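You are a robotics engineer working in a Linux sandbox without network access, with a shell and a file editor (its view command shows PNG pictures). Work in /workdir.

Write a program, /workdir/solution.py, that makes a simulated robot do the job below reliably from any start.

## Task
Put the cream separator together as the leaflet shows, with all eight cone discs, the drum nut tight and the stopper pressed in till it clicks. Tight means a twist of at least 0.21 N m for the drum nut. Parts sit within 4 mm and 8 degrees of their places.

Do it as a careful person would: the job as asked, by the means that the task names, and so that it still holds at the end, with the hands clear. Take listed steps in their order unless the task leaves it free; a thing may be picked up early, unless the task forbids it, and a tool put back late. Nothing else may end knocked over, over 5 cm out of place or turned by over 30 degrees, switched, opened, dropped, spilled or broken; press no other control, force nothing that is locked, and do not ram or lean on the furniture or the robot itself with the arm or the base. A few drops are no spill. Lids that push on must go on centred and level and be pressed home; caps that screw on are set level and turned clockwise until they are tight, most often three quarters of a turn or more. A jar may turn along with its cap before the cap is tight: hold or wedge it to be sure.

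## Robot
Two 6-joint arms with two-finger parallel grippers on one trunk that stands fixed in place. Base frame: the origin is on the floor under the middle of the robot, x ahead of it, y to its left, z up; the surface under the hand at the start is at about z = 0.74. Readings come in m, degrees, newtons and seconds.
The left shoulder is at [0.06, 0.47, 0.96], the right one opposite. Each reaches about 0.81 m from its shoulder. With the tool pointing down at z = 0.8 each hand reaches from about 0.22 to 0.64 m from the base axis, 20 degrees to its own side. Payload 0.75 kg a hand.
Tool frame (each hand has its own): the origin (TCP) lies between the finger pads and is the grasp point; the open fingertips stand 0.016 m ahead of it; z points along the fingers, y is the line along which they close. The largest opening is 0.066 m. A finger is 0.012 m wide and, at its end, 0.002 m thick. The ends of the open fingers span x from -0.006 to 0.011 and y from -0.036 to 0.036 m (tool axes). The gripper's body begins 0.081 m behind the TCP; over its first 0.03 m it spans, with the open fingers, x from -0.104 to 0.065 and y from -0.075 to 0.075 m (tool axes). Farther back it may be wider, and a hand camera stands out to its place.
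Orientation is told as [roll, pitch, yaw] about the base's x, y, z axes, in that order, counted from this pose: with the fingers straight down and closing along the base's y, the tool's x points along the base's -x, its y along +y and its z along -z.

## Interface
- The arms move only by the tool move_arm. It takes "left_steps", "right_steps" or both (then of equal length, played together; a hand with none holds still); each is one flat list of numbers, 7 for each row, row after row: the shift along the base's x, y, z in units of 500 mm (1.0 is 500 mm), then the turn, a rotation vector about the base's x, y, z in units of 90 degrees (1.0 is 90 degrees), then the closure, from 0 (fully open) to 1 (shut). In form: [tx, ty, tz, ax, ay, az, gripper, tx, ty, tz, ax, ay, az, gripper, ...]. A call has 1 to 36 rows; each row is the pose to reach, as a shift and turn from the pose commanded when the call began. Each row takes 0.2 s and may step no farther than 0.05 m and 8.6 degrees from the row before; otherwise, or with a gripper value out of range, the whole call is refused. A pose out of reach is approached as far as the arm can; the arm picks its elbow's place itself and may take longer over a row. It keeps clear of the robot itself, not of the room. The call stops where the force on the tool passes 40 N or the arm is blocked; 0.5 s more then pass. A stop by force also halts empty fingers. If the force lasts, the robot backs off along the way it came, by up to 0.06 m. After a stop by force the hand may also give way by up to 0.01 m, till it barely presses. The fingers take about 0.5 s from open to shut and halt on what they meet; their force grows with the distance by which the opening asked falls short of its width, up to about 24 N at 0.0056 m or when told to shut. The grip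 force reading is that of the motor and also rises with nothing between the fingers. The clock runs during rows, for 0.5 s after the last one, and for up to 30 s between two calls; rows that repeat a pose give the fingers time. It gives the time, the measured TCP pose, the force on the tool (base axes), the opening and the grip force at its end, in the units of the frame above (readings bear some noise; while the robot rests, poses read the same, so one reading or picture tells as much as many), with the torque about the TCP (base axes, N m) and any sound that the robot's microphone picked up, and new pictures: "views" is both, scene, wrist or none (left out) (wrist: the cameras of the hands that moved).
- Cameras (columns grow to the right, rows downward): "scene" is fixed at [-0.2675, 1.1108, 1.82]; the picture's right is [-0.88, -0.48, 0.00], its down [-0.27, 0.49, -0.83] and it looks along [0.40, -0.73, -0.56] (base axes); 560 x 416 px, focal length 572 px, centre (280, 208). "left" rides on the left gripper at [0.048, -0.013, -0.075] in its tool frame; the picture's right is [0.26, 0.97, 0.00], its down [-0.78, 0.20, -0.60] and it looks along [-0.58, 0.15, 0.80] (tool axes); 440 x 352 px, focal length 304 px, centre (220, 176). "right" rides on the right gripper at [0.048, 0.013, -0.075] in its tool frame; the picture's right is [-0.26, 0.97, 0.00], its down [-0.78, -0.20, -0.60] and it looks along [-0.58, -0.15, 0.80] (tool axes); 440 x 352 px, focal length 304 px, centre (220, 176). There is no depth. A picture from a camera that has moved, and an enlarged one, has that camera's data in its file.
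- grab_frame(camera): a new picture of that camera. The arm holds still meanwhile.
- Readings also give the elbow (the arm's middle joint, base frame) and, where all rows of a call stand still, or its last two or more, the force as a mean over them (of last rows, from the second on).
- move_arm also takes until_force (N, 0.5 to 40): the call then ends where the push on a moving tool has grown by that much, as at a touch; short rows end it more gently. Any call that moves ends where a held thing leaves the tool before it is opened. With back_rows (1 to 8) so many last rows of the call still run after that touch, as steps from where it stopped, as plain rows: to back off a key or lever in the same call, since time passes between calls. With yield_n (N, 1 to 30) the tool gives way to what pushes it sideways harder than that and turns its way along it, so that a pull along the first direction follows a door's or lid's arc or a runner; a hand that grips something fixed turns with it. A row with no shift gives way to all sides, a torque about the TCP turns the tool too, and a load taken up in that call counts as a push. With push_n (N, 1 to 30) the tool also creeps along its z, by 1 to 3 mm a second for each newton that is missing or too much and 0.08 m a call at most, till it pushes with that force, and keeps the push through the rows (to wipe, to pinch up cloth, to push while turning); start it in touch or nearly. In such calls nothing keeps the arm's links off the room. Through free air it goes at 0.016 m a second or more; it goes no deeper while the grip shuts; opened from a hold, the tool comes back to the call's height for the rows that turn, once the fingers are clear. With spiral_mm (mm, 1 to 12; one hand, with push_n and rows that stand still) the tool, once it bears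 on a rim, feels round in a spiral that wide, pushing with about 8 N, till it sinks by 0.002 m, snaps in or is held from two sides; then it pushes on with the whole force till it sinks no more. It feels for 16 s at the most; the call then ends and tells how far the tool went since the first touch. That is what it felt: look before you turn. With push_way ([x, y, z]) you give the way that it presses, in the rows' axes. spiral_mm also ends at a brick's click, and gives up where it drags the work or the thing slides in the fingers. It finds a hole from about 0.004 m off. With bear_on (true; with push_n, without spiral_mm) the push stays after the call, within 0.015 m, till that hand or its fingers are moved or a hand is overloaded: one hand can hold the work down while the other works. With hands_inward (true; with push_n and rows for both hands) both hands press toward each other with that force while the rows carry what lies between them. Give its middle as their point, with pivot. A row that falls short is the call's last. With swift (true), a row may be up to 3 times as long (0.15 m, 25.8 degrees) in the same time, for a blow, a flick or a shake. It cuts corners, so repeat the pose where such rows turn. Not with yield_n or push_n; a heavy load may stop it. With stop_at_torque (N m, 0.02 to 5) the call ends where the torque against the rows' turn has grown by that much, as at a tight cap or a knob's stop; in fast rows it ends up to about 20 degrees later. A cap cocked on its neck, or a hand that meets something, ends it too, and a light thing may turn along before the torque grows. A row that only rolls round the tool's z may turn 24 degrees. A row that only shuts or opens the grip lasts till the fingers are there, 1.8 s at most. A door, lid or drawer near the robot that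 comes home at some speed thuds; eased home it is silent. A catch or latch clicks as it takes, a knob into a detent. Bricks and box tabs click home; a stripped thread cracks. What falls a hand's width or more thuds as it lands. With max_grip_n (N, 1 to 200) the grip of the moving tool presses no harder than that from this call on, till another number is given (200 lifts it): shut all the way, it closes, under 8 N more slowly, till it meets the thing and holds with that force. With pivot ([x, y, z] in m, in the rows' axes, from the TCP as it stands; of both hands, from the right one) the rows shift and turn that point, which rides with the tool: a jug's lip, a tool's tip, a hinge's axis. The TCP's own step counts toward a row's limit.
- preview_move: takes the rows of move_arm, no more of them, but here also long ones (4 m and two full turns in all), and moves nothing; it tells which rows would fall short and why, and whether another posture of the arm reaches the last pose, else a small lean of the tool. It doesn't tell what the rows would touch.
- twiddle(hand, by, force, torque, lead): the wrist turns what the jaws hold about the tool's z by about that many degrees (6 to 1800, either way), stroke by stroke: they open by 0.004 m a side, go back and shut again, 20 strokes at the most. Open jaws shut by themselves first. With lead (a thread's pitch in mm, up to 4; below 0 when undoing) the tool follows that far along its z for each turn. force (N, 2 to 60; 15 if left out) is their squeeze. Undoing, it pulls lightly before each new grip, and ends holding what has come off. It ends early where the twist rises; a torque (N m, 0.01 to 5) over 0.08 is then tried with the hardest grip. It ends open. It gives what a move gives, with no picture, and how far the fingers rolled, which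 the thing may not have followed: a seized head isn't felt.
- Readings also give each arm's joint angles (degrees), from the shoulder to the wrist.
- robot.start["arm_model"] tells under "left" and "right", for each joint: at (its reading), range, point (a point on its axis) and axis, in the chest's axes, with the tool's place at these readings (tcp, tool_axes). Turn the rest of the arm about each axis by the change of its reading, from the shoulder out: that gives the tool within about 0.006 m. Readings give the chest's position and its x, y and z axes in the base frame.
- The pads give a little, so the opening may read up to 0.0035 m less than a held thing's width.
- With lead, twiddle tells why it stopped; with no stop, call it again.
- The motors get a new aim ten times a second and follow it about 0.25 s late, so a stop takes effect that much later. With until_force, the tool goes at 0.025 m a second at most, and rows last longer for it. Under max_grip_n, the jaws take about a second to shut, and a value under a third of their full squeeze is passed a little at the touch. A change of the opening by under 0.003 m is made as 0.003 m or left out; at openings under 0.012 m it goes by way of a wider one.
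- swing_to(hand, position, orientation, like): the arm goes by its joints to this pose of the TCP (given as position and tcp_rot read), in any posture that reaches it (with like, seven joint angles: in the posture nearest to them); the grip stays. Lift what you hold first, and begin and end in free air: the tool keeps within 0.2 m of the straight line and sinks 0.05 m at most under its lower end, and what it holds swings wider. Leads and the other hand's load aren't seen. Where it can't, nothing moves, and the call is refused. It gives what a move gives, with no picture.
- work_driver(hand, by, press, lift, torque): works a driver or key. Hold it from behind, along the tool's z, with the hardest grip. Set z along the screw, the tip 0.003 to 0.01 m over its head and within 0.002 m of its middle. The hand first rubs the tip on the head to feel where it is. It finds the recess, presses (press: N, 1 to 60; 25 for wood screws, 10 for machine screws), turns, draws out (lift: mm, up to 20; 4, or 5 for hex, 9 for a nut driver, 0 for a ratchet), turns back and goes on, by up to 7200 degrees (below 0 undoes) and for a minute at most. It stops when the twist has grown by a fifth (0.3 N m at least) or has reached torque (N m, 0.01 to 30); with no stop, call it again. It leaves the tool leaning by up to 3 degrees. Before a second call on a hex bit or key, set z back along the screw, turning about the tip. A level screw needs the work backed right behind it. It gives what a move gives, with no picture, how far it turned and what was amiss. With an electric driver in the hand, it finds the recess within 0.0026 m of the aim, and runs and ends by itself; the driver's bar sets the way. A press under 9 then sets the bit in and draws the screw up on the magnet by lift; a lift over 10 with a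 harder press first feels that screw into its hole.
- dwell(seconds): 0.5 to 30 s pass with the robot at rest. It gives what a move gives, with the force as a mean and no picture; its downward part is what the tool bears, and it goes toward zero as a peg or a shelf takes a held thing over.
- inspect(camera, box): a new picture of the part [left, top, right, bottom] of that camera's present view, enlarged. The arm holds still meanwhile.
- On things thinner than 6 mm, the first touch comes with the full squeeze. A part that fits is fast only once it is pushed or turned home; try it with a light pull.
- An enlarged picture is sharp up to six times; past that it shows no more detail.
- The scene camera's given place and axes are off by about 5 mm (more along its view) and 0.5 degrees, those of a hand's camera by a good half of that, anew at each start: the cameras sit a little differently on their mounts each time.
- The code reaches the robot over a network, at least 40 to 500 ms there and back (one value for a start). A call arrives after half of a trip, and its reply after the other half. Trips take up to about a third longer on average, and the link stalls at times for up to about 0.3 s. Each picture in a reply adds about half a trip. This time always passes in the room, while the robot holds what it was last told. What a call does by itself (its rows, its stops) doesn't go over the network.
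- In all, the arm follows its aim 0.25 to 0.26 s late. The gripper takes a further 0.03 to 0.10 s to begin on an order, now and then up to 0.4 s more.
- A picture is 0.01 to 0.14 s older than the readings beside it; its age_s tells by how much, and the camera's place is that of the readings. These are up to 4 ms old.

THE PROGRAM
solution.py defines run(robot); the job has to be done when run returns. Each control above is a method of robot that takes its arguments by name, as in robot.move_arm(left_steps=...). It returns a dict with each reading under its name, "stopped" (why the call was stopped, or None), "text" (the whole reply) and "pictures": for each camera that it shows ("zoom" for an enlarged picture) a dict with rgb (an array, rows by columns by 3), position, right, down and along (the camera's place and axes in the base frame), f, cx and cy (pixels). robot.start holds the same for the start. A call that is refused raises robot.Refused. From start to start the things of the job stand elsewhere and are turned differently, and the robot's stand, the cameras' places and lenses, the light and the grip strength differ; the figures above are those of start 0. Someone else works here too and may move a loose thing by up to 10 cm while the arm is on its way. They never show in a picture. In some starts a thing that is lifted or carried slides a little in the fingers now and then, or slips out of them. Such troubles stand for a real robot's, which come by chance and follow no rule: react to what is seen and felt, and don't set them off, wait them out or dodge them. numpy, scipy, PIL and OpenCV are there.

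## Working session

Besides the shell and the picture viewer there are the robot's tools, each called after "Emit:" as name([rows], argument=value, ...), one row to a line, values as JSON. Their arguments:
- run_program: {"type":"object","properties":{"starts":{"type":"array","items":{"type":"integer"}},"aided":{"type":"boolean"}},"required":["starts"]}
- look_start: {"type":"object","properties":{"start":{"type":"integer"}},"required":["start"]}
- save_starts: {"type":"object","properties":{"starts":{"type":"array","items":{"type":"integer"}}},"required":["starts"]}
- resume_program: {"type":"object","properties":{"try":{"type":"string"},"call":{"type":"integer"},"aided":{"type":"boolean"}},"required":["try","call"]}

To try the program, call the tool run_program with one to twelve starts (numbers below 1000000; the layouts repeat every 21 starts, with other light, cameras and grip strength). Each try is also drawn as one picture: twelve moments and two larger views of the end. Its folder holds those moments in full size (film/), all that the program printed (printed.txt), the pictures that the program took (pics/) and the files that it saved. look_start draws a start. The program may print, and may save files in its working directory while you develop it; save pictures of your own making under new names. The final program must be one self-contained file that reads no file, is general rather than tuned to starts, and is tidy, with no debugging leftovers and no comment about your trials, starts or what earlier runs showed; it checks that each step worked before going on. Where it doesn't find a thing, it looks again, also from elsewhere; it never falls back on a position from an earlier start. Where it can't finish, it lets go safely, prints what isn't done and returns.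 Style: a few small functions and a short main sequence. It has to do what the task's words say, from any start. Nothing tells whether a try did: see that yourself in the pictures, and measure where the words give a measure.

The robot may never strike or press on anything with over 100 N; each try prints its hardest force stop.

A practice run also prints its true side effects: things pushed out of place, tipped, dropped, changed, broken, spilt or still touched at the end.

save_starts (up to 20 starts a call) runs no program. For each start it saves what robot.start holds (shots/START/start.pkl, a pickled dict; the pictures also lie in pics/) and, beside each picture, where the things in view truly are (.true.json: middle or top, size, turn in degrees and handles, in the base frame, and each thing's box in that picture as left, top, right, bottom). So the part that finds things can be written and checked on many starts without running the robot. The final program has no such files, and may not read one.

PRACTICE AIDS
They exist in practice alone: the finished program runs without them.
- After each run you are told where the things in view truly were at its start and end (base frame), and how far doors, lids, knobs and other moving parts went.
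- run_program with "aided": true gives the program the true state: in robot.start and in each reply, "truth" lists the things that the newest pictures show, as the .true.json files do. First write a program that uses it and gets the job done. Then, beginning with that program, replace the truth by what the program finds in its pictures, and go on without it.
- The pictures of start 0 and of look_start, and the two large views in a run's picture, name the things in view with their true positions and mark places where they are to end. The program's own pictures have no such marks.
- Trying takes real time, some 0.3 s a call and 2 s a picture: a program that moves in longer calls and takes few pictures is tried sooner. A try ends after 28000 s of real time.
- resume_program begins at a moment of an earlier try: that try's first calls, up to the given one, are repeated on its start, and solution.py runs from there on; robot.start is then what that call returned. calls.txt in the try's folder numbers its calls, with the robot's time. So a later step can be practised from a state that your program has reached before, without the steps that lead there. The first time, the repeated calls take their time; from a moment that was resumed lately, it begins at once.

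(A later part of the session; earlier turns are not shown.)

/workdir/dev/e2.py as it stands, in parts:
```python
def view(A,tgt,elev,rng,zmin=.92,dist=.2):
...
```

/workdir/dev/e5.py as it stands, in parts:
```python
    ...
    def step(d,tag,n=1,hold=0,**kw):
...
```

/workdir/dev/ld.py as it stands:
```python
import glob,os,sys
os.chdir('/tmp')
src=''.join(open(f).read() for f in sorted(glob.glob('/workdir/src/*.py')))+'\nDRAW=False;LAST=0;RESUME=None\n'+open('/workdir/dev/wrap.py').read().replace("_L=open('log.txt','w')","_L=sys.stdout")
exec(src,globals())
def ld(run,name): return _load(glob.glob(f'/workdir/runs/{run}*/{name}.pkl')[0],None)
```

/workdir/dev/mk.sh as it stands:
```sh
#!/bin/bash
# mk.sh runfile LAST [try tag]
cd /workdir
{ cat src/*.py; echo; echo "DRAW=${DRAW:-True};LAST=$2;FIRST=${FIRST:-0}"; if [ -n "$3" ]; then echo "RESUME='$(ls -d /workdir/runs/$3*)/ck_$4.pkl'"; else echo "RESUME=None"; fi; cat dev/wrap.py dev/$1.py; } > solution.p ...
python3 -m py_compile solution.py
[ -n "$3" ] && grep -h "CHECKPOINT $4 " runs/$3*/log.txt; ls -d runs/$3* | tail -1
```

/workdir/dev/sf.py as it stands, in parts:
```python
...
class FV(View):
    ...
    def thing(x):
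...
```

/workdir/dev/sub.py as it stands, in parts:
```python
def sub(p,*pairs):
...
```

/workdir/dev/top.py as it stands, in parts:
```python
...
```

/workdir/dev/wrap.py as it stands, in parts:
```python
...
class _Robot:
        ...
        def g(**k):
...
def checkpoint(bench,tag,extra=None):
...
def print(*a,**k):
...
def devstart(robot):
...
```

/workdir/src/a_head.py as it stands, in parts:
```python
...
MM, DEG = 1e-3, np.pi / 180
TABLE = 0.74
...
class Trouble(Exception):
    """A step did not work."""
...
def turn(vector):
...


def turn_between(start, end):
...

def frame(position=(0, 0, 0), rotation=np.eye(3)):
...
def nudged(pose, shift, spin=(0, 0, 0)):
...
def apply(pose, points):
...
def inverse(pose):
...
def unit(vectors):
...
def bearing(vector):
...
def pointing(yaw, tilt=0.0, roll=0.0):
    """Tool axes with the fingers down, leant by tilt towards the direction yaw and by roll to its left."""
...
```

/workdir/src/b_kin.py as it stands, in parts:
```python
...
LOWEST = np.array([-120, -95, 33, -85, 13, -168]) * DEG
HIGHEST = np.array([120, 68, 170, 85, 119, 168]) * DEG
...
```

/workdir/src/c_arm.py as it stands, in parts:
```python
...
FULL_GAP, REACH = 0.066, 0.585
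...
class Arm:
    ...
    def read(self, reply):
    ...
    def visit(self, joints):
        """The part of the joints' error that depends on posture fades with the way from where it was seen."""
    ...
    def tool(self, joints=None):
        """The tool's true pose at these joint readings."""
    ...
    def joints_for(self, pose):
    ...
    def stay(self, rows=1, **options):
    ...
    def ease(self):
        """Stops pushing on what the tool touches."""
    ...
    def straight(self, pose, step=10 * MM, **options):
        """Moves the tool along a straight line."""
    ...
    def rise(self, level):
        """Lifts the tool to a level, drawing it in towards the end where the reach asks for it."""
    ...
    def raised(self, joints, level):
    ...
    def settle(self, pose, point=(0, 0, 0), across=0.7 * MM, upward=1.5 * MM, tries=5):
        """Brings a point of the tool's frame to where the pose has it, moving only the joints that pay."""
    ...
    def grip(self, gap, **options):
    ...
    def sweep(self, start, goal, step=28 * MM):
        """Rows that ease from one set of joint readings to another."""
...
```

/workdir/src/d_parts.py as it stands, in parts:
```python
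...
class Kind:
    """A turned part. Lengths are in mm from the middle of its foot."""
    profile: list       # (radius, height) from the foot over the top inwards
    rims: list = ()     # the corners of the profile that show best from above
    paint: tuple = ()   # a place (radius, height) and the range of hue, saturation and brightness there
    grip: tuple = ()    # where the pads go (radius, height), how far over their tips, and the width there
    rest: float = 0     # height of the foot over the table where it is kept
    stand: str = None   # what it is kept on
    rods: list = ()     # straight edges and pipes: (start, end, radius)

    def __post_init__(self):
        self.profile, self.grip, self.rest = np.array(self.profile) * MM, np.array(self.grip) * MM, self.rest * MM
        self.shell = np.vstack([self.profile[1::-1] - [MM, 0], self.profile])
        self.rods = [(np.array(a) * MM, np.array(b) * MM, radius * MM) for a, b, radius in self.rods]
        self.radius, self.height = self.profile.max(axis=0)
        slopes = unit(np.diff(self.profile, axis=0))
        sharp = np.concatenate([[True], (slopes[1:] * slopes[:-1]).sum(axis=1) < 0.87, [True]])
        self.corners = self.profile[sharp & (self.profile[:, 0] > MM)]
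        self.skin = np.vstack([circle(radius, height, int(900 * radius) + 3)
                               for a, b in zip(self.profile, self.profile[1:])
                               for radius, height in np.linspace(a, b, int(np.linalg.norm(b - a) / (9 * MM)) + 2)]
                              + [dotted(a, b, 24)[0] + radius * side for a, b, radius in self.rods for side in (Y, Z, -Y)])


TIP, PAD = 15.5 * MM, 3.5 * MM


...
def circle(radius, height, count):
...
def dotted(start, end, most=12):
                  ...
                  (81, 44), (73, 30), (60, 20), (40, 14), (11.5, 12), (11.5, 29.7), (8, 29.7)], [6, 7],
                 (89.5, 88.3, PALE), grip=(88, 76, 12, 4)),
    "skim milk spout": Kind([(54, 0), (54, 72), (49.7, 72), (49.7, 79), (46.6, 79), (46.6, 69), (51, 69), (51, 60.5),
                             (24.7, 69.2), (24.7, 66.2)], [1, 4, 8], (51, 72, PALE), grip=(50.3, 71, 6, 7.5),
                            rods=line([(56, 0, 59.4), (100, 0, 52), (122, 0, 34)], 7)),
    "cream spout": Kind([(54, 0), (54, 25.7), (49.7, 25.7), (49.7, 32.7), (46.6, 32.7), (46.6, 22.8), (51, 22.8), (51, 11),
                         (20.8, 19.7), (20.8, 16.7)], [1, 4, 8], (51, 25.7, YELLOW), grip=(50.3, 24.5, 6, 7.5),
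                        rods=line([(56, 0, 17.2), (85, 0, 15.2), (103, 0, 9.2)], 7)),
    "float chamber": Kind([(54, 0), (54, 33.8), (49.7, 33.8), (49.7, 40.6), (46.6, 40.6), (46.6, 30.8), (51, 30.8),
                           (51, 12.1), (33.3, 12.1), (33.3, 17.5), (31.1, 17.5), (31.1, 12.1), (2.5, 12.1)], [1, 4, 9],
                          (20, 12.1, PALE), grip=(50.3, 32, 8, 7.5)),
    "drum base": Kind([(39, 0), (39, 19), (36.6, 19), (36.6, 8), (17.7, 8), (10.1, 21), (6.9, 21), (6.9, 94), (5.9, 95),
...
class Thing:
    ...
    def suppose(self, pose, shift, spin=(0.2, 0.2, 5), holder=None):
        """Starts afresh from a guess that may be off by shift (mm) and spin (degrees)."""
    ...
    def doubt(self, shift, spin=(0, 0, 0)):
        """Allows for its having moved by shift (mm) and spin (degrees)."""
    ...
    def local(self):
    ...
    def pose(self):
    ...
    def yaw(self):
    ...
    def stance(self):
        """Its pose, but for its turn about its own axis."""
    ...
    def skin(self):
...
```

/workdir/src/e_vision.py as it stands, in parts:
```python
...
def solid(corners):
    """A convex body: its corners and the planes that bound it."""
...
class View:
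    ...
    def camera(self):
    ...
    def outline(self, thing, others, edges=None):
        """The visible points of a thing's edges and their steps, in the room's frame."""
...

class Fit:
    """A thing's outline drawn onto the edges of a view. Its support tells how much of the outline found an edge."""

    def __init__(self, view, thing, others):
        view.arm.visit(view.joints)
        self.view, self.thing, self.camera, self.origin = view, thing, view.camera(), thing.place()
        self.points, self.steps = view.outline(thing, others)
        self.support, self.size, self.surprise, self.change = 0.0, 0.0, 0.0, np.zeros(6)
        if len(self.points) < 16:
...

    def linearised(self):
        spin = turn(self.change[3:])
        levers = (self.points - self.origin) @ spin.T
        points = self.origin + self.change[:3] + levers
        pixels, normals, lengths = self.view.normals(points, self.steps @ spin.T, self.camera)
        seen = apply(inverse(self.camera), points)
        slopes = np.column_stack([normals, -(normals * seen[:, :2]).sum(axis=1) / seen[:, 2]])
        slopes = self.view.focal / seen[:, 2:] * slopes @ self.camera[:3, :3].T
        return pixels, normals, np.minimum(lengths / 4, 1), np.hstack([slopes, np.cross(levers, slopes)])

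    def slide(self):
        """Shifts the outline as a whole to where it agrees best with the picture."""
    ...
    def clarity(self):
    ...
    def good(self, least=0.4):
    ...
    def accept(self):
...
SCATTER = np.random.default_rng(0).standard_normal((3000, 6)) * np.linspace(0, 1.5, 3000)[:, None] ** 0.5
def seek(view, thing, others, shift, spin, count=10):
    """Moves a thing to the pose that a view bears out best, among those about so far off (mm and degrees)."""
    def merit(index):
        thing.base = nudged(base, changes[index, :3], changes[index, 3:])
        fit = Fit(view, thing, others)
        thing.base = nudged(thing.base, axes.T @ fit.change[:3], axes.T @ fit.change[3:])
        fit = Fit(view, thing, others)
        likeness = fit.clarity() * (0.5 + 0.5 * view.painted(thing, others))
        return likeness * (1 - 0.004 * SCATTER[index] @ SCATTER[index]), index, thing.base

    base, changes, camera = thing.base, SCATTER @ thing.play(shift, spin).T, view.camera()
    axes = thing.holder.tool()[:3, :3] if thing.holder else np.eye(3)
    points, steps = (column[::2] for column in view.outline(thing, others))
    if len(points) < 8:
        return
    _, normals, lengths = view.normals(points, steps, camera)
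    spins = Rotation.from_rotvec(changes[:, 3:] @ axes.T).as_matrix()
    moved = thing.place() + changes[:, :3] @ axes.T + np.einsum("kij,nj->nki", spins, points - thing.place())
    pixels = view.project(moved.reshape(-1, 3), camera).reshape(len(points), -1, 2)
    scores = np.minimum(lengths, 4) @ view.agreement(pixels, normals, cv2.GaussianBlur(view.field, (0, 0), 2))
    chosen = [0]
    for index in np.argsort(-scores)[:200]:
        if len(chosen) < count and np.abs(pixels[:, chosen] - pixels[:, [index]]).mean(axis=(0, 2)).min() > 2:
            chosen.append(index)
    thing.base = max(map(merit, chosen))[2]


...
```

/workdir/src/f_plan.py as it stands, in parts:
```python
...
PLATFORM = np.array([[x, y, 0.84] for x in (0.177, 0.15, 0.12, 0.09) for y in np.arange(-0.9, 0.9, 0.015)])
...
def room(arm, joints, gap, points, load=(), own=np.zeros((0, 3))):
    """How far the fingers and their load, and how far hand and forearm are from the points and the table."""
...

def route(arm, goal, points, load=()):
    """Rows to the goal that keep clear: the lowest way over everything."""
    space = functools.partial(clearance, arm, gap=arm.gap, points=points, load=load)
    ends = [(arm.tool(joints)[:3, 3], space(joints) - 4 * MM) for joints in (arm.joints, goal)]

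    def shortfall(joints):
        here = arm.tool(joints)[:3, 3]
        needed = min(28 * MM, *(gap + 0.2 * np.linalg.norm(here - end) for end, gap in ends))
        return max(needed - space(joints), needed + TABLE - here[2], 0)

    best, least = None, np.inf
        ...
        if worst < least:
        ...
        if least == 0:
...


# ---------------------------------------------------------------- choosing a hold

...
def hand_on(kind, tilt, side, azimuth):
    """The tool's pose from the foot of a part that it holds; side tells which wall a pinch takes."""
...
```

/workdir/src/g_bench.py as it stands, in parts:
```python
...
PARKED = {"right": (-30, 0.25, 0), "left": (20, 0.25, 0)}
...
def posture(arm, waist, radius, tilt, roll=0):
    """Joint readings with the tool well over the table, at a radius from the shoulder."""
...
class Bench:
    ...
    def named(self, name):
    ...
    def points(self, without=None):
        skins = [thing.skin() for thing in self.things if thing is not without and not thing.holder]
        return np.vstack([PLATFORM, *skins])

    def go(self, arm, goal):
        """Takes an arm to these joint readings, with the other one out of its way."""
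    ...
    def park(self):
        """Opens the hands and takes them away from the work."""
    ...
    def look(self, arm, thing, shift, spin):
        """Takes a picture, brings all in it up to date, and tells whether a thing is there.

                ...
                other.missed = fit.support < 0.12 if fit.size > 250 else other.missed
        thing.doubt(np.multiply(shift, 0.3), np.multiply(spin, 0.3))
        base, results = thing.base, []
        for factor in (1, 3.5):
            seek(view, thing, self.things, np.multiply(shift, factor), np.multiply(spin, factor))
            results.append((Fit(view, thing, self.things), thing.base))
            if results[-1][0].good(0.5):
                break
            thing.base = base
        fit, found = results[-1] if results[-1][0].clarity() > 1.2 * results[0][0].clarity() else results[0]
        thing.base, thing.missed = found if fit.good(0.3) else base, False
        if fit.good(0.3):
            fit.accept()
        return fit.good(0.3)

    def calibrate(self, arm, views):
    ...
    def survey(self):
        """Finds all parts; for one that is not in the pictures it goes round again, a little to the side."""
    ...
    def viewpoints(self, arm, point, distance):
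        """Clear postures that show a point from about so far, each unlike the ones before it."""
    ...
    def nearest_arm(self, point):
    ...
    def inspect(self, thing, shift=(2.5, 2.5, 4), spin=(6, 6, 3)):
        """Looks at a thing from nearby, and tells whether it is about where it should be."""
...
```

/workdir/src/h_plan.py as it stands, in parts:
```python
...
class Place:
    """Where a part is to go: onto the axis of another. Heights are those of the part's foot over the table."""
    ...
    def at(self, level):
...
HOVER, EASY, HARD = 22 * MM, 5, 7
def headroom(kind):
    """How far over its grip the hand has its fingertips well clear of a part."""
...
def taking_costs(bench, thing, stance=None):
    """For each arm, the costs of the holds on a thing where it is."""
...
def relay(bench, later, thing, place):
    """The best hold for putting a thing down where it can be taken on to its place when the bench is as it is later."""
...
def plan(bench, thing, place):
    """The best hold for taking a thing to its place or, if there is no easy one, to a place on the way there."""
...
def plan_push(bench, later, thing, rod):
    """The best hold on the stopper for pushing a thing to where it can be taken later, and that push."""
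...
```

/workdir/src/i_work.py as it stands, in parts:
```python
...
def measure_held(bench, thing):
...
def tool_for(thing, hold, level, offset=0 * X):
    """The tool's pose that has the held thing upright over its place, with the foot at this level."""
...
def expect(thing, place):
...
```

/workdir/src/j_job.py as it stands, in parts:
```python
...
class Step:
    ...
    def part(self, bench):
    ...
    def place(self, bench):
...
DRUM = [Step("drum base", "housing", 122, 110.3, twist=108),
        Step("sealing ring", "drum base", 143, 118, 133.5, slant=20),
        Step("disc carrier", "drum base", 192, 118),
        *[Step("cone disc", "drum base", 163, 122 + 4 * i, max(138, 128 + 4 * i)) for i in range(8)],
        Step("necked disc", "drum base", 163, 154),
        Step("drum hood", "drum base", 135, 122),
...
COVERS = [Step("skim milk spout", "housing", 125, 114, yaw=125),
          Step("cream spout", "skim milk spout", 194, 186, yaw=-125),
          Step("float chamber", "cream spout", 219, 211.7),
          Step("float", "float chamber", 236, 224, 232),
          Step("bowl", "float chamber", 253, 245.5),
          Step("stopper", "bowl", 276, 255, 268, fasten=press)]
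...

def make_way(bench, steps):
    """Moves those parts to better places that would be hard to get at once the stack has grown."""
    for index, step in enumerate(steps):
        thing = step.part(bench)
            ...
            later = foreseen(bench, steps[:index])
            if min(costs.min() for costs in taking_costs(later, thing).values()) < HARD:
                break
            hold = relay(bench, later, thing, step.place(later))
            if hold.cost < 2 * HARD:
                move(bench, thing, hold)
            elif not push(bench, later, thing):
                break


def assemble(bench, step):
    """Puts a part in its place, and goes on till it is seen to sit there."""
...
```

View /workdir/dev/m.png

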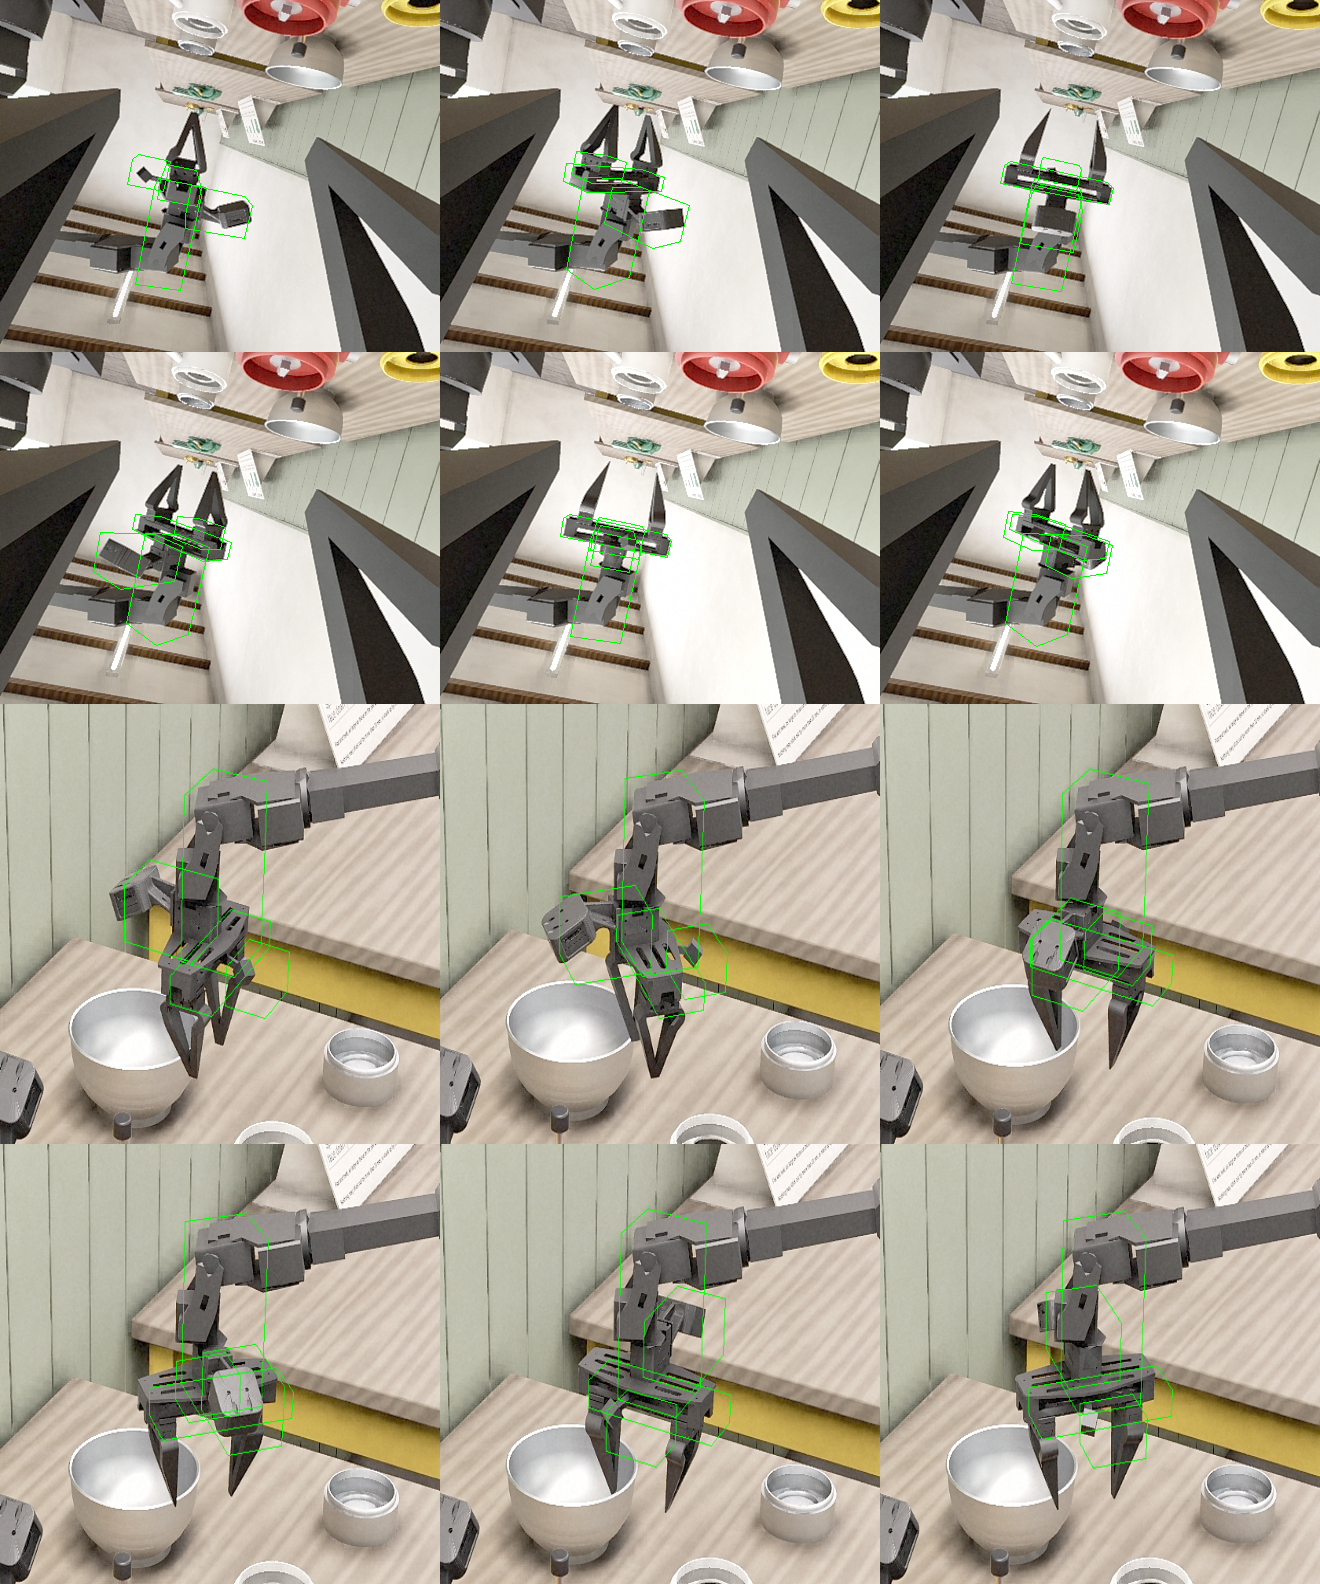

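```bash
cd /workdir && cat dev/dry.py; cat dev/sub.py; grep -n "points" src/*.py | grep -v "^src/e_vision\|^src/d_parts\|^src/a_head\|^src/f_plan"
```

```text
exec(open('/workdir/dev/ld.py').read())
log=lambda *a:0
def move(b,t,h,work=None):
    if work: return
    if h.place.anchor not in b.stack or h.cost>4: print('  ',t.name,t.place()[:2].round(2).tolist(),h.arm.name,f'cost {h.cost:.1f} tilt {h.tilt/DEG:.0f} az {h.taking/DEG:.0f} {h.putting/DEG:.0f} to {h.place.anchor.name}',h.place.anchor.place()[:2].round(2).tolist()) if t.name!='cone disc' else 0
    t.suppose(frame((0,0,0),turn((h.place.yaw or 0)*Z)),(0,0,0));expect(t,h.place);return True
def push(b,later,t):
    t0=time.time();h,way=plan_push(b,later,t,b.named('stopper')[0])
    if way is None or h.cost==np.inf: print('   NO PUSH',t.name);return False
    print('   push',t.name,t.place()[:2].round(2).tolist(),(way[:2]/MM).round(),f'cost {h.cost:.1f} tilt {h.tilt/DEG:.0f} az {h.taking/DEG:.0f} {h.putting/DEG:.0f} {time.time()-t0:.0f}s');t.suppose(nudged(t.pose(),way-7*MM*unit(way)),(0,0,0));return True
for tr in sys.argv[1:]:
    b=ld(tr,'ck_0')[0];t0=time.time();print('==',tr,'housing',b.stack[0].place().round(3).tolist(),flush=True)
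    for steps in (DRUM,COVERS):
        make_way(b,steps)
        for s in steps:
            try: assemble(b,s)
            except Trouble as e: print('   FAIL',e);t=s.part(b);expect(t,s.place(b));b.stack.append(t)
def sub(p,*pairs):
    p='/workdir/src/'+p if '/' not in p else p
    s=open(p).read()
    for a,b in zip(pairs[::2],pairs[1::2]):
        assert s.count(a)==1,(p,a,s.count(a));s=s.replace(a,b)
    open(p,'w').write(s)
src/g_bench.py:33:    def points(self, without=None):
src/g_bench.py:45:                if not any(mover.play(route(mover, joints, self.points(), load)) for _ in range(3)):
src/g_bench.py:101:        views, points = [], self.points()
src/g_bench.py:104:            if clearance(arm, joints, FULL_GAP, points) < 22 * MM:
src/g_bench.py:124:    def viewpoints(self, arm, point, distance):
src/g_bench.py:126:        points, options = self.points(), []
src/g_bench.py:137:                if clearance(arm, joints, FULL_GAP, points) > 22 * MM:
src/g_bench.py:147:        for joints in itertools.islice(self.viewpoints(arm, thing.place() + 0.7 * thing.kind.height * Z, 0.2), 3):
src/g_bench.py:157:        for joints in itertools.islice(self.viewpoints(near, point, 0.3), 4):
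src/g_bench.py:235:                points, steps = view.outline(thing, (), functools.partial(rod_edges, thing.kind.rods))
src/g_bench.py:236:                if len(points):
src/g_bench.py:237:                    pixels, normals, lengths = view.normals(points, steps, view.camera())
src/h_plan.py:64:    stance, points = thing.stance() if stance is None else stance, bench.points(without=thing)
src/h_plan.py:65:    return {arm: hold_costs(arm, thing.kind, stance, headroom(thing.kind), opening(thing.kind), points)
src/h_plan.py:71:    kind, low, points = thing.kind, place.release or place.seat, bench.points(without=thing)
src/h_plan.py:73:    costs = {arm: hold_costs(arm, kind, frame(place.at(low)), lift, gap, points, place.slant) for arm in bench.arms}
src/h_plan.py:97:    points, spots = bench.points(without=thing)[::3, :2], []
src/h_plan.py:100:    free = [(np.linalg.norm(points - spot[:2], axis=1).min() - width, spot) for spot in grid]
src/h_plan.py:130:        return all(np.linalg.norm(points - (start + part * way)[:2], axis=1).min() > radius + 6 * MM
src/h_plan.py:135:    points, centre, options = bench.points(without=thing)[:, :2], thing.place(), []
```

```bash
cd /workdir && cp -r src /tmp/src_bak2 && python3 - <<'E'
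exec(open('dev/sub.py').read())
sub('d_parts.py',
'''    rods: list = ()     # straight edges and pipes: (start, end, radius)
''','''    rods: list = ()     # straight edges and pipes: (start, end, radius)
    topples: bool = False
''',
'''        self.skin = np.vstack([circle(radius, height, int(900 * radius) + 3)
                               for a, b in zip(self.profile, self.profile[1:])
                               for radius, height in np.linspace(a, b, int(np.linalg.norm(b - a) / (9 * MM)) + 2)]
                              + [dotted(a, b, 24)[0] + radius * side for a, b, radius in self.rods for side in (Y, Z, -Y)])


TIP, PAD = 15.5 * MM, 3.5 * MM
''','''        self.skin = surface(self.profile, self.rods)
        outside = self.profile[:max(self.profile[:, 0].argmax(), 1) + 1] + [BERTH, 0]
        below = [(a - drop * Z, b - drop * Z + BERTH * X, radius + BERTH) for a, b, radius in self.rods for drop in (0, 0.04, 0.08)]
        self.berth = surface(outside, below) if self.topples else self.skin[:0]


TIP, PAD, BERTH = 15.5 * MM, 3.5 * MM, 12 * MM


def surface(profile, rods):
    """Points all over a turned surface and its rods."""
    rings = [ring for a, b in zip(profile, profile[1:]) for ring in np.linspace(a, b, int(np.linalg.norm(b - a) / (9 * MM)) + 2)]
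    return np.vstack([circle(radius, height, int(900 * radius) + 3) for radius, height in rings]
                     + [dotted(a, b, 24)[0] + radius * side for a, b, radius in rods for side in (Y, Z, -Y)])
''',
'grip=(88, 76, 12, 4))','grip=(88, 76, 12, 5.7), topples=True)',
'(122, 0, 34)], 7)),','(122, 0, 34)], 7), topples=True),',
'(103, 0, 9.2)], 7)),','(103, 0, 9.2)], 7), topples=True),',
'grip=(50.3, 32, 8, 7.5)),','grip=(50.3, 32, 8, 7.5), topples=True),')
sub('g_bench.py',
'''        skins = [thing.skin() for thing in self.things if thing is not without and not thing.holder]
        return np.vstack([PLATFORM, *skins])
''','''        """All that the arms keep clear of; the tower is given a wide berth."""
        skins = [thing.skin() for thing in self.things if thing is not without and not thing.holder]
        return np.vstack([PLATFORM, *skins, *(apply(part.pose(), part.kind.berth) for part in self.stack)])
''',
'''        thing.doubt(np.multiply(shift, 0.3), np.multiply(spin, 0.3))
        base, results = thing.base, []
        for factor in (1, 3.5):
            seek(view, thing, self.things, np.multiply(shift, factor), np.multiply(spin, factor))
            results.append((Fit(view, thing, self.things), thing.base))
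            if results[-1][0].good(0.5):
                break
            thing.base = base
        fit, found = results[-1] if results[-1][0].clarity() > 1.2 * results[0][0].clarity() else results[0]
        thing.base, thing.missed = found if fit.good(0.3) else base, False
        if fit.good(0.3):
            fit.accept()
        return fit.good(0.3)
''','''        shift, spin, thing.missed = np.array(shift), np.array(spin), False
        thing.doubt(0.3 * shift, 0.3 * spin)
        fit, factor = seek(view, thing, self.things, shift, spin), 1
        if not fit.good(0.5):
            further = seek(view, thing, self.things, 3.5 * shift, 3.5 * spin)
            fit, factor = (further, 3.5) if further.clarity() > 1.2 * fit.clarity() else (fit, 1)
        thing.doubt(0.4 * factor * shift, 0.4 * factor * spin)
        fit = Fit(view, thing, self.things, fit.pose)
        if fit.good(0.3):
            fit.accept()
        return fit.good(0.3)
''')
s=open('src/e_vision.py').read()
print(s[s.index('class Fit'):s.index('    def linearised')])
E
```

```text
class Fit:
    """A thing's outline drawn onto the edges of a view. Its support tells how much of the outline found an edge."""

    def __init__(self, view, thing, others):
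        view.arm.visit(view.joints)
        self.view, self.thing, self.camera, self.origin = view, thing, view.camera(), thing.place()
        self.points, self.steps = view.outline(thing, others)
        self.support, self.size, self.surprise, self.change = 0.0, 0.0, 0.0, np.zeros(6)
        if len(self.points) < 16:
            return
        self.jacobian = thing.jacobian() - view.jacobian(self.origin)
        sight = self.points.mean(axis=0) - self.camera[:3, 3]
        noise = np.diag([(0.1 * MM) ** 2 + 0.0006 ** 2 * (sight @ sight)] * 3 + [(0.3 * DEG) ** 2] * 3)
        noise[:3, :3] += np.outer(sight, sight) * 0.003 ** 2
        self.prior = self.jacobian @ thing.belief.cov @ self.jacobian.T + noise
        self.size = np.minimum(view.normals(self.points, self.steps, self.camera)[2], 4).sum()
        self.slide()
        for reach in (5, 3, 3, 2, 2):
            pixels, normals, weights, slopes = self.linearised()
            gaps, found = view.nearest_edges(pixels, normals, reach)
            self.improve(slopes, gaps, weights * found / (1 + (gaps / (0.3 * reach)) ** 2) ** 2, 0.3 * reach)
        self.support = np.average(view.agreement(pixels, normals)[:, 0] * found / (1 + gaps ** 4), weights=weights)
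        self.surprise = self.change @ np.linalg.solve(self.prior, self.change)
```

```bash
cd /workdir && python3 - <<'E'
exec(open('dev/sub.py').read())
sub('g_bench.py','Fit(view, thing, self.things, fit.pose)','Fit(view, thing, self.things, guess=fit)')
sub('e_vision.py',
'''    """A thing's outline drawn onto the edges of a view. Its support tells how much of the outline found an edge."""

    def __init__(self, view, thing, others):
        view.arm.visit(view.joints)
        self.view, self.thing, self.camera, self.origin = view, thing, view.camera(), thing.place()
        self.points, self.steps = view.outline(thing, others)
        self.support, self.size, self.surprise, self.change = 0.0, 0.0, 0.0, np.zeros(6)
        if len(self.points) < 16:
''','''    """A thing's outline drawn onto the edges of a view, from where it is believed to be or where a guess ended.

    Its support tells how much of the outline found an edge.
    """

    def __init__(self, view, thing, others, guess=None):
        view.arm.visit(view.joints)
        self.view, self.thing, self.camera, self.start, self.origin = view, thing, view.camera(), thing.pose(), thing.place()
        self.support, self.size, self.surprise, self.change = 0.0, 0.0, 0.0, np.zeros(6)
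        if guess:
            back, end = self.start @ inverse(guess.start), nudged(guess.start, guess.change[:3], guess.change[3:])
            self.points, self.steps = apply(back, guess.points), guess.steps @ back[:3, :3].T
            self.change = np.concatenate([end[:3, 3] - self.origin, turn_between(self.start, end)])
        else:
            self.points, self.steps = view.outline(thing, others)
        if len(self.points) < 16:
''',
'''        self.slide()
        for reach in (5, 3, 3, 2, 2):
''','''        if not guess:
            self.slide()
        for reach in (2, 2, 2, 2) if guess else (5, 3, 3, 2, 2):
''',
'''    """Moves a thing to the pose that a view bears out best, among those about so far off (mm and degrees)."""
''','''    """The best fit of a thing in a view, among those from poses about so far off (mm and degrees)."""
''',
'''        return likeness * (1 - 0.004 * SCATTER[index] @ SCATTER[index]), index, thing.base
''','''        thing.base = base
        return likeness * (1 - 0.004 * SCATTER[index] @ SCATTER[index]), index, fit
''',
'''    if len(points) < 8:
        return
''','''    if len(points) < 8:
        return Fit(view, thing, others)
''',
'''    thing.base = max(map(merit, chosen))[2]
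''','''    return max(map(merit, chosen))[2]
''')
s=open('src/f_plan.py').read()
a=s.index('def route(');b=s.index('# ---------------------------------------------------------------- choosing a hold')
s=s[:a]+'''def detours(arm, goal, lowest):
    """Pairs of postures to pass on the way to the goal: ever higher over its ends, then scattered about those."""
    levels, chance = np.arange(lowest, 1.3, 0.04), np.random.default_rng(0)
    for level, scatter in [*zip(levels, 0 * levels), *zip(chance.choice(levels, 150), np.linspace(3, 20, 150) * DEG)]:
        stops = [arm.raised(end, level) if arm.tool(end)[2, 3] < level else end for end in (arm.joints, goal)]
        stops += scatter * chance.standard_normal((2, 6)) * [1, 0.7, 0.7, 1, 1, 4]
        yield np.clip(stops, np.minimum(LOWEST, [arm.joints, goal]), np.maximum(HIGHEST, [arm.joints, goal]))


def route(arm, goal, points, load=()):
    """Rows to the goal that keep clear of the points; near its ends the way may be as narrow as it is there."""
    def space(joints):
        return np.append(np.concatenate(room(arm, joints, arm.gap, points, load)), arm.tool(joints)[2, 3] - TABLE)

    def shortfall(joints):
        ways = [np.linalg.norm(arm.tool(joints)[:3, 3] - end[:3, 3]) + 0.1 * np.linalg.norm(turn_between(arm.tool(joints), end))
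                for end in ends]
        needed = np.min([np.minimum(gap - 3 * MM + 0.2 * way, 30 * MM) for gap, way in zip(gaps, ways)], axis=0)
        return max(((needed - space(joints)) / (np.maximum(needed, 0) + 6 * MM)).max(), 0)

    ends, gaps = [arm.tool(), arm.tool(goal)], [space(arm.joints), space(goal)]
    hang = max([0, *(-(corners @ ends[0][2, :3]).min() for corners, _ in load)])
    far = np.linalg.norm((ends[1] - ends[0])[:2, 3]) > 0.1
    best, least = None, 0.5
    for stops in detours(arm, goal, TABLE + 0.13 + hang if far else min(end[2, 3] for end in ends)):
        stops = [arm.joints, *stops, goal]
        rows = [row for start, end in zip(stops, stops[1:]) if np.any(start != end) for row in arm.sweep(start, end)]
        if all(shortfall(row) < least for row in rows[::4] + rows):
            best, least = rows, max(map(shortfall, rows), default=0) - 0.05
        if least < 0.05:
            break
    if best is None:
        raise Trouble(f"the {arm.name} arm has no clear way")
    return best


'''+s[b:]
open('src/f_plan.py','w').write(s)
E
cat > dev/dry.py <<'E'
exec(open('/workdir/dev/ld.py').read())
log=lambda *a:0
RT=[]
def goto(b,arm,goal,what,load=()):
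    t0=time.time()
    other=b.left if arm is b.right else b.right;other.joints=posture(other,*PARKED[other.name])
    try:
        rows=route(arm,goal,b.points(),load)
        c=min(room(arm,r,arm.gap,b.points(),load)[1].min() for r in rows)
        if time.time()-t0>2.5 or c<5*MM: print('      slow/tight route',what,f'{time.time()-t0:.1f}s rows {len(rows)} body {c/MM:.0f}')
    except Trouble as e: print('      NO ROUTE',what,(arm.joints/DEG).round(),(goal/DEG).round())
    arm.joints=goal
def move(b,t,h,work=None):
    if work: return
    if h.place.anchor not in b.stack or h.cost>4: print('  ',t.name,t.place()[:2].round(2).tolist(),h.arm.name,f'cost {h.cost:.1f} tilt {h.tilt/DEG:.0f} az {h.taking/DEG:.0f} {h.putting/DEG:.0f} to {h.place.anchor.name}',h.place.anchor.place()[:2].round(2).tolist()) if t.name!='cone disc' or h.cost>8 else 0
    if ROUTES:
        arm,k,pl=h.arm,t.kind,h.place;g=t.stance()@hand_on(k,h.tilt,h.side,h.taking);arm.gap=FULL_GAP
        goto(b,arm,arm.joints_for(nudged(g,headroom(k)*Z)),'to '+t.name)
        t.suppose(inverse(g)@t.pose(),(0,0,0),(0,0,0),arm);arm.gap=k.grip[3];arm.joints=arm.raised(arm.joints_for(g),g[2,3]+HOVER+(t.stand.kind.height-k.rest if t.stand else 0))
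        goto(b,arm,arm.joints_for(tool_for(t,h,pl.top+HOVER)),'with '+t.name,[solid(apply(t.local(),k.skin[::3]))])
        j=arm.joints_for(tool_for(t,h,pl.release or pl.seat));arm.joints=arm.raised(j,TABLE+max(pl.top,pl.seat+k.height)+35*MM);arm.gap=FULL_GAP
    t.suppose(frame((0,0,0),turn((h.place.yaw or 0)*Z)),(0,0,0));expect(t,h.place)
    if ROUTES:
        arm=b.nearest_arm(t.place())
        j=next(b.viewpoints(arm,t.place()+.7*k.height*Z,.2),None)
        if j is None: print('      NO VIEW',t.name)
        else: goto(b,arm,j,'view '+t.name)
    return True
def push(b,later,t):
    t0=time.time();h,way=plan_push(b,later,t,b.named('stopper')[0])
    if way is None or h.cost==np.inf: print('   NO PUSH',t.name);return False
    print('   push',t.name,t.place()[:2].round(2).tolist(),(way[:2]/MM).round(),f'cost {h.cost:.1f} tilt {h.tilt/DEG:.0f} az {h.taking/DEG:.0f} {h.putting/DEG:.0f} {time.time()-t0:.0f}s');t.suppose(nudged(t.pose(),way-7*MM*unit(way)),(0,0,0));return True
ROUTES=not os.environ.get('NOROUTE')
for tr in sys.argv[1:]:
    b=ld(tr,'ck_0')[0];t0=time.time();print('==',tr,'housing',b.stack[0].place().round(3).tolist(),flush=True)
    for steps,ahead,limit in ((DRUM,DRUM+COVERS,2*HARD-3),(COVERS,COVERS,EASY)):
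        make_way(b,ahead,limit);print('   --')
        for s in steps:
            try: assemble(b,s)
            except Trouble as e: print('   FAIL',e);t=s.part(b);expect(t,s.place(b));b.stack.append(t)
    print(f'   {time.time()-t0:.0f}s',flush=True)
E
python3 - <<'E'
exec(open('/workdir/dev/sub.py').read())
sub('j_job.py','''def make_way(bench, steps):
    """Moves those parts to better places that would be hard to get at once the stack has grown."""
''','''def make_way(bench, steps, bearable):
    """Moves those parts to better places that would be hard to bring once the stack has grown."""
''','''            if min(costs.min() for costs in taking_costs(later, thing).values()) < HARD:
                break
            hold = relay(bench, later, thing, step.place(later))
            if hold.cost < 2 * HARD:
                move(bench, thing, hold)
            elif not push(bench, later, thing):
                break
''','''            waiting = plan(later, thing, step.place(later)).cost
            if waiting < bearable:
                break
            hold = relay(bench, later, thing, step.place(later))
            if hold.cost < min(waiting, 2 * HARD):
                move(bench, thing, hold)
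            elif waiting < 2 * HARD or not push(bench, later, thing):
                break
''')
E
(python3 dev/dry.py 033_start0 028_start29 023_start3 2>&1 | cut -c1-170) ; ls runs/0{23,24,28,29,31}*/ck_0.pkl
```

```text
Traceback (most recent call last):
  File "/workdir/dev/dry.py", line 35, in <module>
    b=ld(tr,'ck_0')[0];t0=time.time();print('==',tr,'housing',b.stack[0].place().round(3).tolist(),flush=True)
      ~~^^^^^^^^^^^
  File "<string>", line 5, in ld
IndexError: list index out of range
runs/023_start3/ck_0.pkl
runs/023_start4/ck_0.pkl
runs/028_start23/ck_0.pkl
runs/028_start26/ck_0.pkl
runs/028_start27/ck_0.pkl
runs/028_start28/ck_0.pkl
runs/028_start29/ck_0.pkl
runs/028_start31/ck_0.pkl
runs/028_start32/ck_0.pkl
runs/029_start33/ck_0.pkl
runs/029_start34/ck_0.pkl
runs/029_start35/ck_0.pkl
runs/029_start36/ck_0.pkl
runs/029_start37/ck_0.pkl
runs/029_start38/ck_0.pkl
runs/029_start39/ck_0.pkl
runs/029_start40/ck_0.pklls: cannot access 'runs/024*/ck_0.pkl': No such file or directory
ls: cannot access 'runs/031*/ck_0.pkl': No such file or directory
```

```bash
cd /workdir && export OMP_NUM_THREADS=1 OPENBLAS_NUM_THREADS=1; (timeout 560 python3 dev/dry.py 028_start29 023_start4 028_start23 > /tmp/d1.txt 2>&1 &  timeout 560 python3 dev/dry.py 023_start3 029_start36 028_start27 > /tmp/d2.txt 2>&1; wait); cut -c1-170 /tmp/d1.txt /tmp/d2.txt
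```

```text
== 028_start29 housing [0.473, -0.149, 0.74]
   --
   necked disc [0.56, 0.01] right cost 4.0 tilt 45 az 12 336 to drum base [0.47, -0.15]
   float [0.6, 0.13] left cost 5.5 tilt 20 az 324 240 to mark [0.28, -0.11]
   --
   93s
== 023_start4 housing [0.469, -0.249, 0.74]
   --
   drum hood [0.58, 0.19] left cost 3.9 tilt 10 az 336 324 to mark [0.42, 0.05]
   --
   82s
== 028_start23 housing [0.478, -0.055, 0.74]
   push drum nut [0.64, -0.15] [-41.  -9.] cost 8.1 tilt -40 az 240 240 5s
   NO PUSH float
   --
   drum nut [0.6, -0.16] right cost 6.1 tilt 20 az 336 72 to drum base [0.48, -0.05]
      slow/tight route to drum nut 0.2s rows 23 body -2
      slow/tight route with drum nut 0.3s rows 33 body -0
   NO PUSH float
   --
   NO PUSH float
   FAIL the float is not in its place
   213s
== 023_start3 housing [0.522, -0.147, 0.74]
   NO PUSH drum nut
   --
   disc carrier [0.52, 0.26] left cost 4.9 tilt 20 az 276 288 to mark [0.34, -0.11]
   necked disc [0.63, 0.17] left cost 5.1 tilt 30 az 288 324 to mark [0.34, -0.11]
   drum hood [0.52, 0.15] left cost 4.1 tilt 20 az 336 288 to mark [0.34, -0.11]
   NO PUSH drum nut
   FAIL the drum nut is not in its place
   float [0.53, 0.02] left cost 5.6 tilt 20 az 324 288 to mark [0.34, -0.11]
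   --
   141s
== 029_start36 housing [0.524, -0.303, 0.74]
   push drum nut [0.68, -0.31] [-7. 67.] cost 9.5 tilt -20 az 240 180 2s
   drum nut [0.68, -0.25] right cost 9.8 tilt 20 az 0 24 to mark [0.48, -0.15]
      slow/tight route to drum nut 0.2s rows 32 body 3
      slow/tight route with drum nut 0.1s rows 22 body 1
   NO PUSH float
   --
   disc carrier [0.55, 0.04] left cost 7.2 tilt -40 az 96 96 to mark [0.28, -0.21]
   necked disc [0.53, 0.14] left cost 6.0 tilt 10 az 336 312 to mark [0.5, 0.05]
   NO PUSH float
   --
   NO PUSH float
   FAIL the float is not in its place
   116s
== 028_start27 housing [0.472, -0.147, 0.74]
   push disc carrier [0.59, -0.08] [-7. 67.] cost 6.1 tilt -30 az 300 204 5s
   --
   disc carrier [0.58, -0.02] left cost 6.7 tilt 45 az 312 240 to mark [0.28, -0.11]
   drum hood [0.44, 0.19] left cost 4.0 tilt 10 az 312 252 to mark [0.28, -0.09]
   float [0.59, 0.08] left cost 5.7 tilt -20 az 156 84 to mark [0.3, -0.09]
   --
      slow/tight route with float 2.9s rows 70 body 24
   118s
```

```bash
cd /workdir && python3 dev/top.py 028_start23 029_start36 023_start3 028_start31 && python3 - <<'E'
exec(open('/workdir/dev/ld.py').read())
for tr in '028_start23 029_start36 023_start3 028_start31'.split():
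    b=ld(tr,'ck_0')[0];h=b.stack[0]
    print(tr,h.place().round(3).tolist(),round(h.yaw()/DEG),[(t.name,t.place()[:2].round(3).tolist(),round(np.linalg.norm((t.place()-h.place())[:2])/MM)) for t in b.things if t.name in('float','drum nut')])
E
```

```text
028_start23 [0.478, -0.055, 0.74] 0 [('float', [0.587, 0.213], 289), ('drum nut', [0.636, -0.154], 187)]
029_start36 [0.524, -0.303, 0.74] 0 [('float', [0.728, -0.237], 215), ('drum nut', [0.682, -0.311], 159)]
023_start3 [0.522, -0.147, 0.74] 0 [('float', [0.528, 0.02], 166), ('drum nut', [0.64, -0.045], 156)]
028_start31 [0.471, -0.045, 0.74] 1 [('float', [0.617, 0.182], 270), ('drum nut', [0.581, -0.016], 114)]
```

View /workdir/dev/m.png

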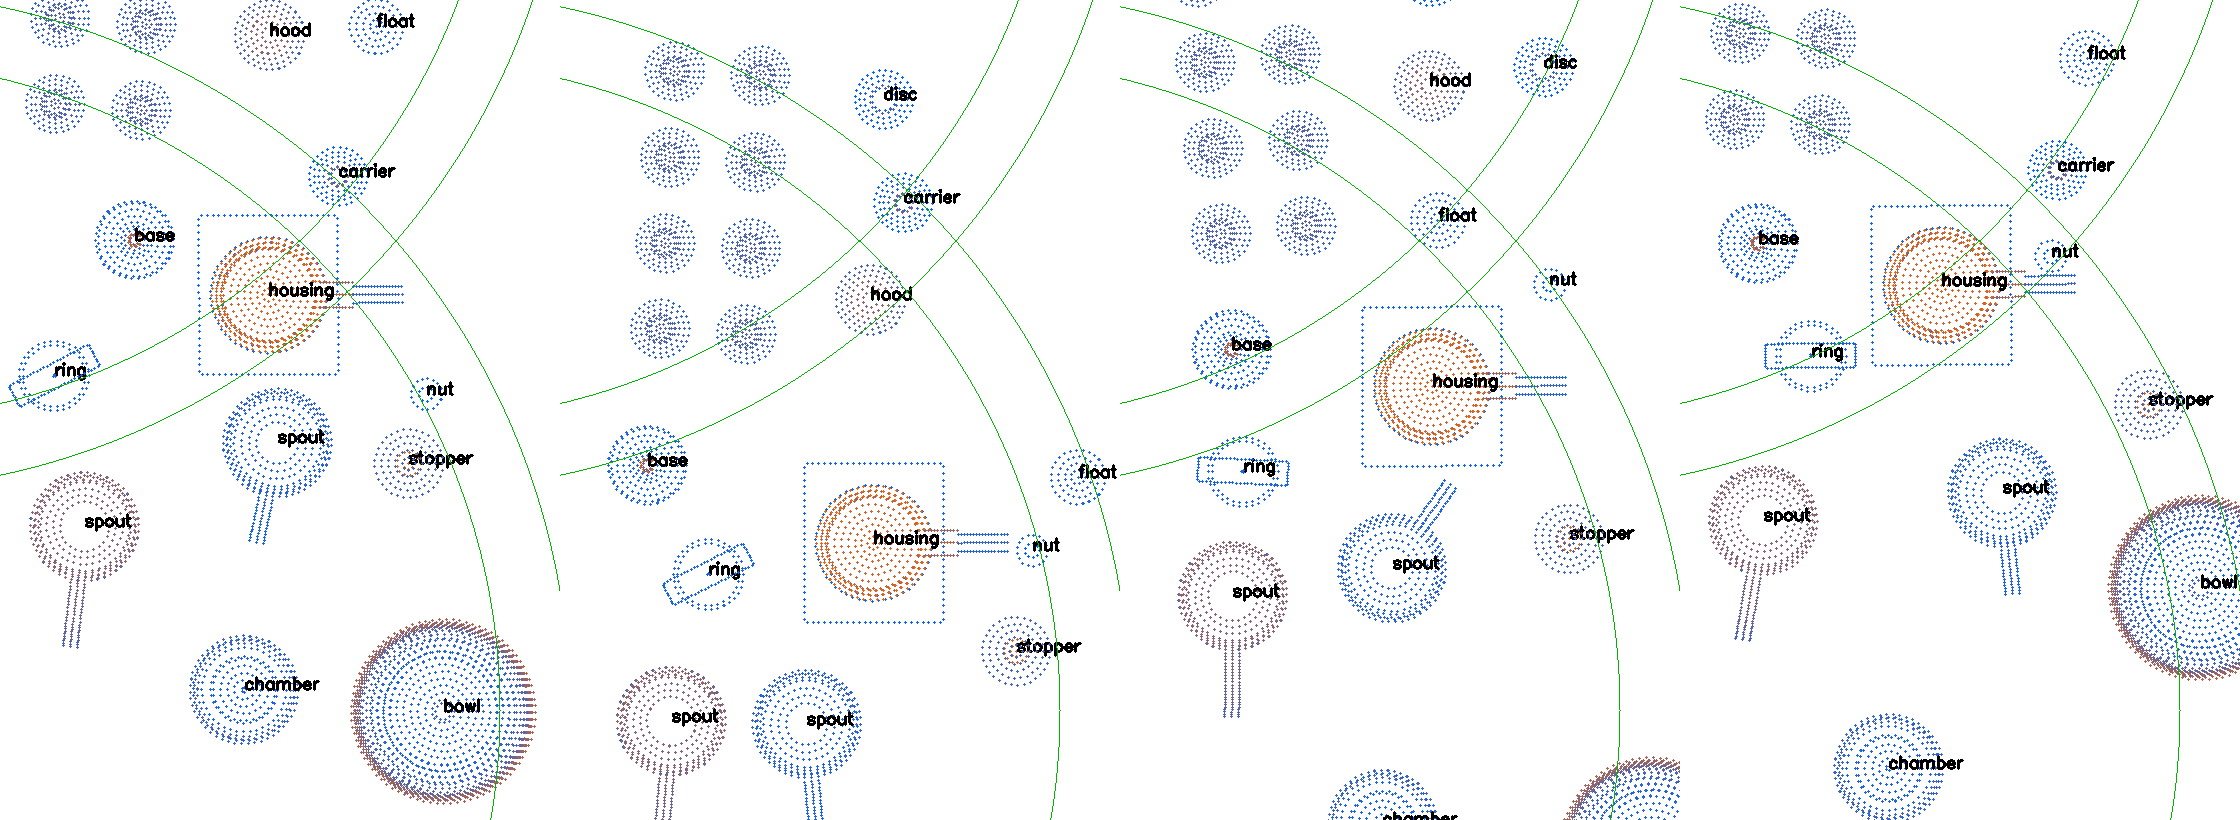

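```bash
cd /workdir && cat > dev/r9.py <<'E'
def tr(arm): return [(t['foot_top_z'],t['tilt']) for t in arm.reply.get('truth',[]) if 'stopper' in t['name']]
def pressx(bench,thing,hold):
    arm=hold.arm;weak=arm.reply[arm.name+'_finger_force']<26
    for force in (8,12,15,17,19,21,23,25) if weak else (8,):
        arm.stay(6,push_n=force,push_way=[0,0,-1]);log('   level',round(thing.level()/MM,1),'aside',(thing.place()-hold.place.at(thing.level()))/MM)
        if 'heard' in arm.reply['text']: break
    arm.ease();measure_held(bench,thing)
    if weak: return
    arm.grip(arm.gap+10*MM);thing.suppose(thing.pose(),(.5,.5,.5),(.3,.3,2))
    bench.look(arm,thing,(1,1,1),(6,6,1))
    rot=pointing(bearing(thing.place()-arm.shoulder),0)
    top=lambda h: frame(apply(thing.pose(),thing.kind.height*Z)+h*Z,rot)@frame((-PAD,0,-TIP))
    arm.rise(arm.tool()[2,3]+25*MM)
    bench.go(arm,arm.joints_for(top(15*MM)))
    bench.look(arm,thing,(1,1,1),(6,6,1))
    arm.grip(8*MM)
    arm.straight(top(2*MM),step=4*MM);arm.settle(top(2*MM),(PAD,0,TIP))
    for force in (8,12,15,17,19,21,23,25,28):
        arm.stay(6,push_n=force,push_way=[0,0,-1]);log('   tip',(apply(arm.tool(),np.array([PAD,0,TIP]))-hold.place.at(0))/MM)
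        if 'heard' in arm.reply['text']: break
    arm.ease()
def run(robot):
    bench,first=devstart(robot)
    try:
        bench.survey();checkpoint(bench,0,0)
        bowl=bench.named('bowl')[0];bench.inspect(bowl);t=bench.named('stopper')[0]
        place=Place(bowl,17*MM,89*MM,31*MM,22*MM,fasten=pressx)
        move(bench,t,plan(bench,t,place))
        for i in range(2): bench.inspect(t)
    except Trouble as e: log('GAVE UP',e)
    bench.park()
E
dev/mk.sh r9 0
```

```text
runs/034_start0
```

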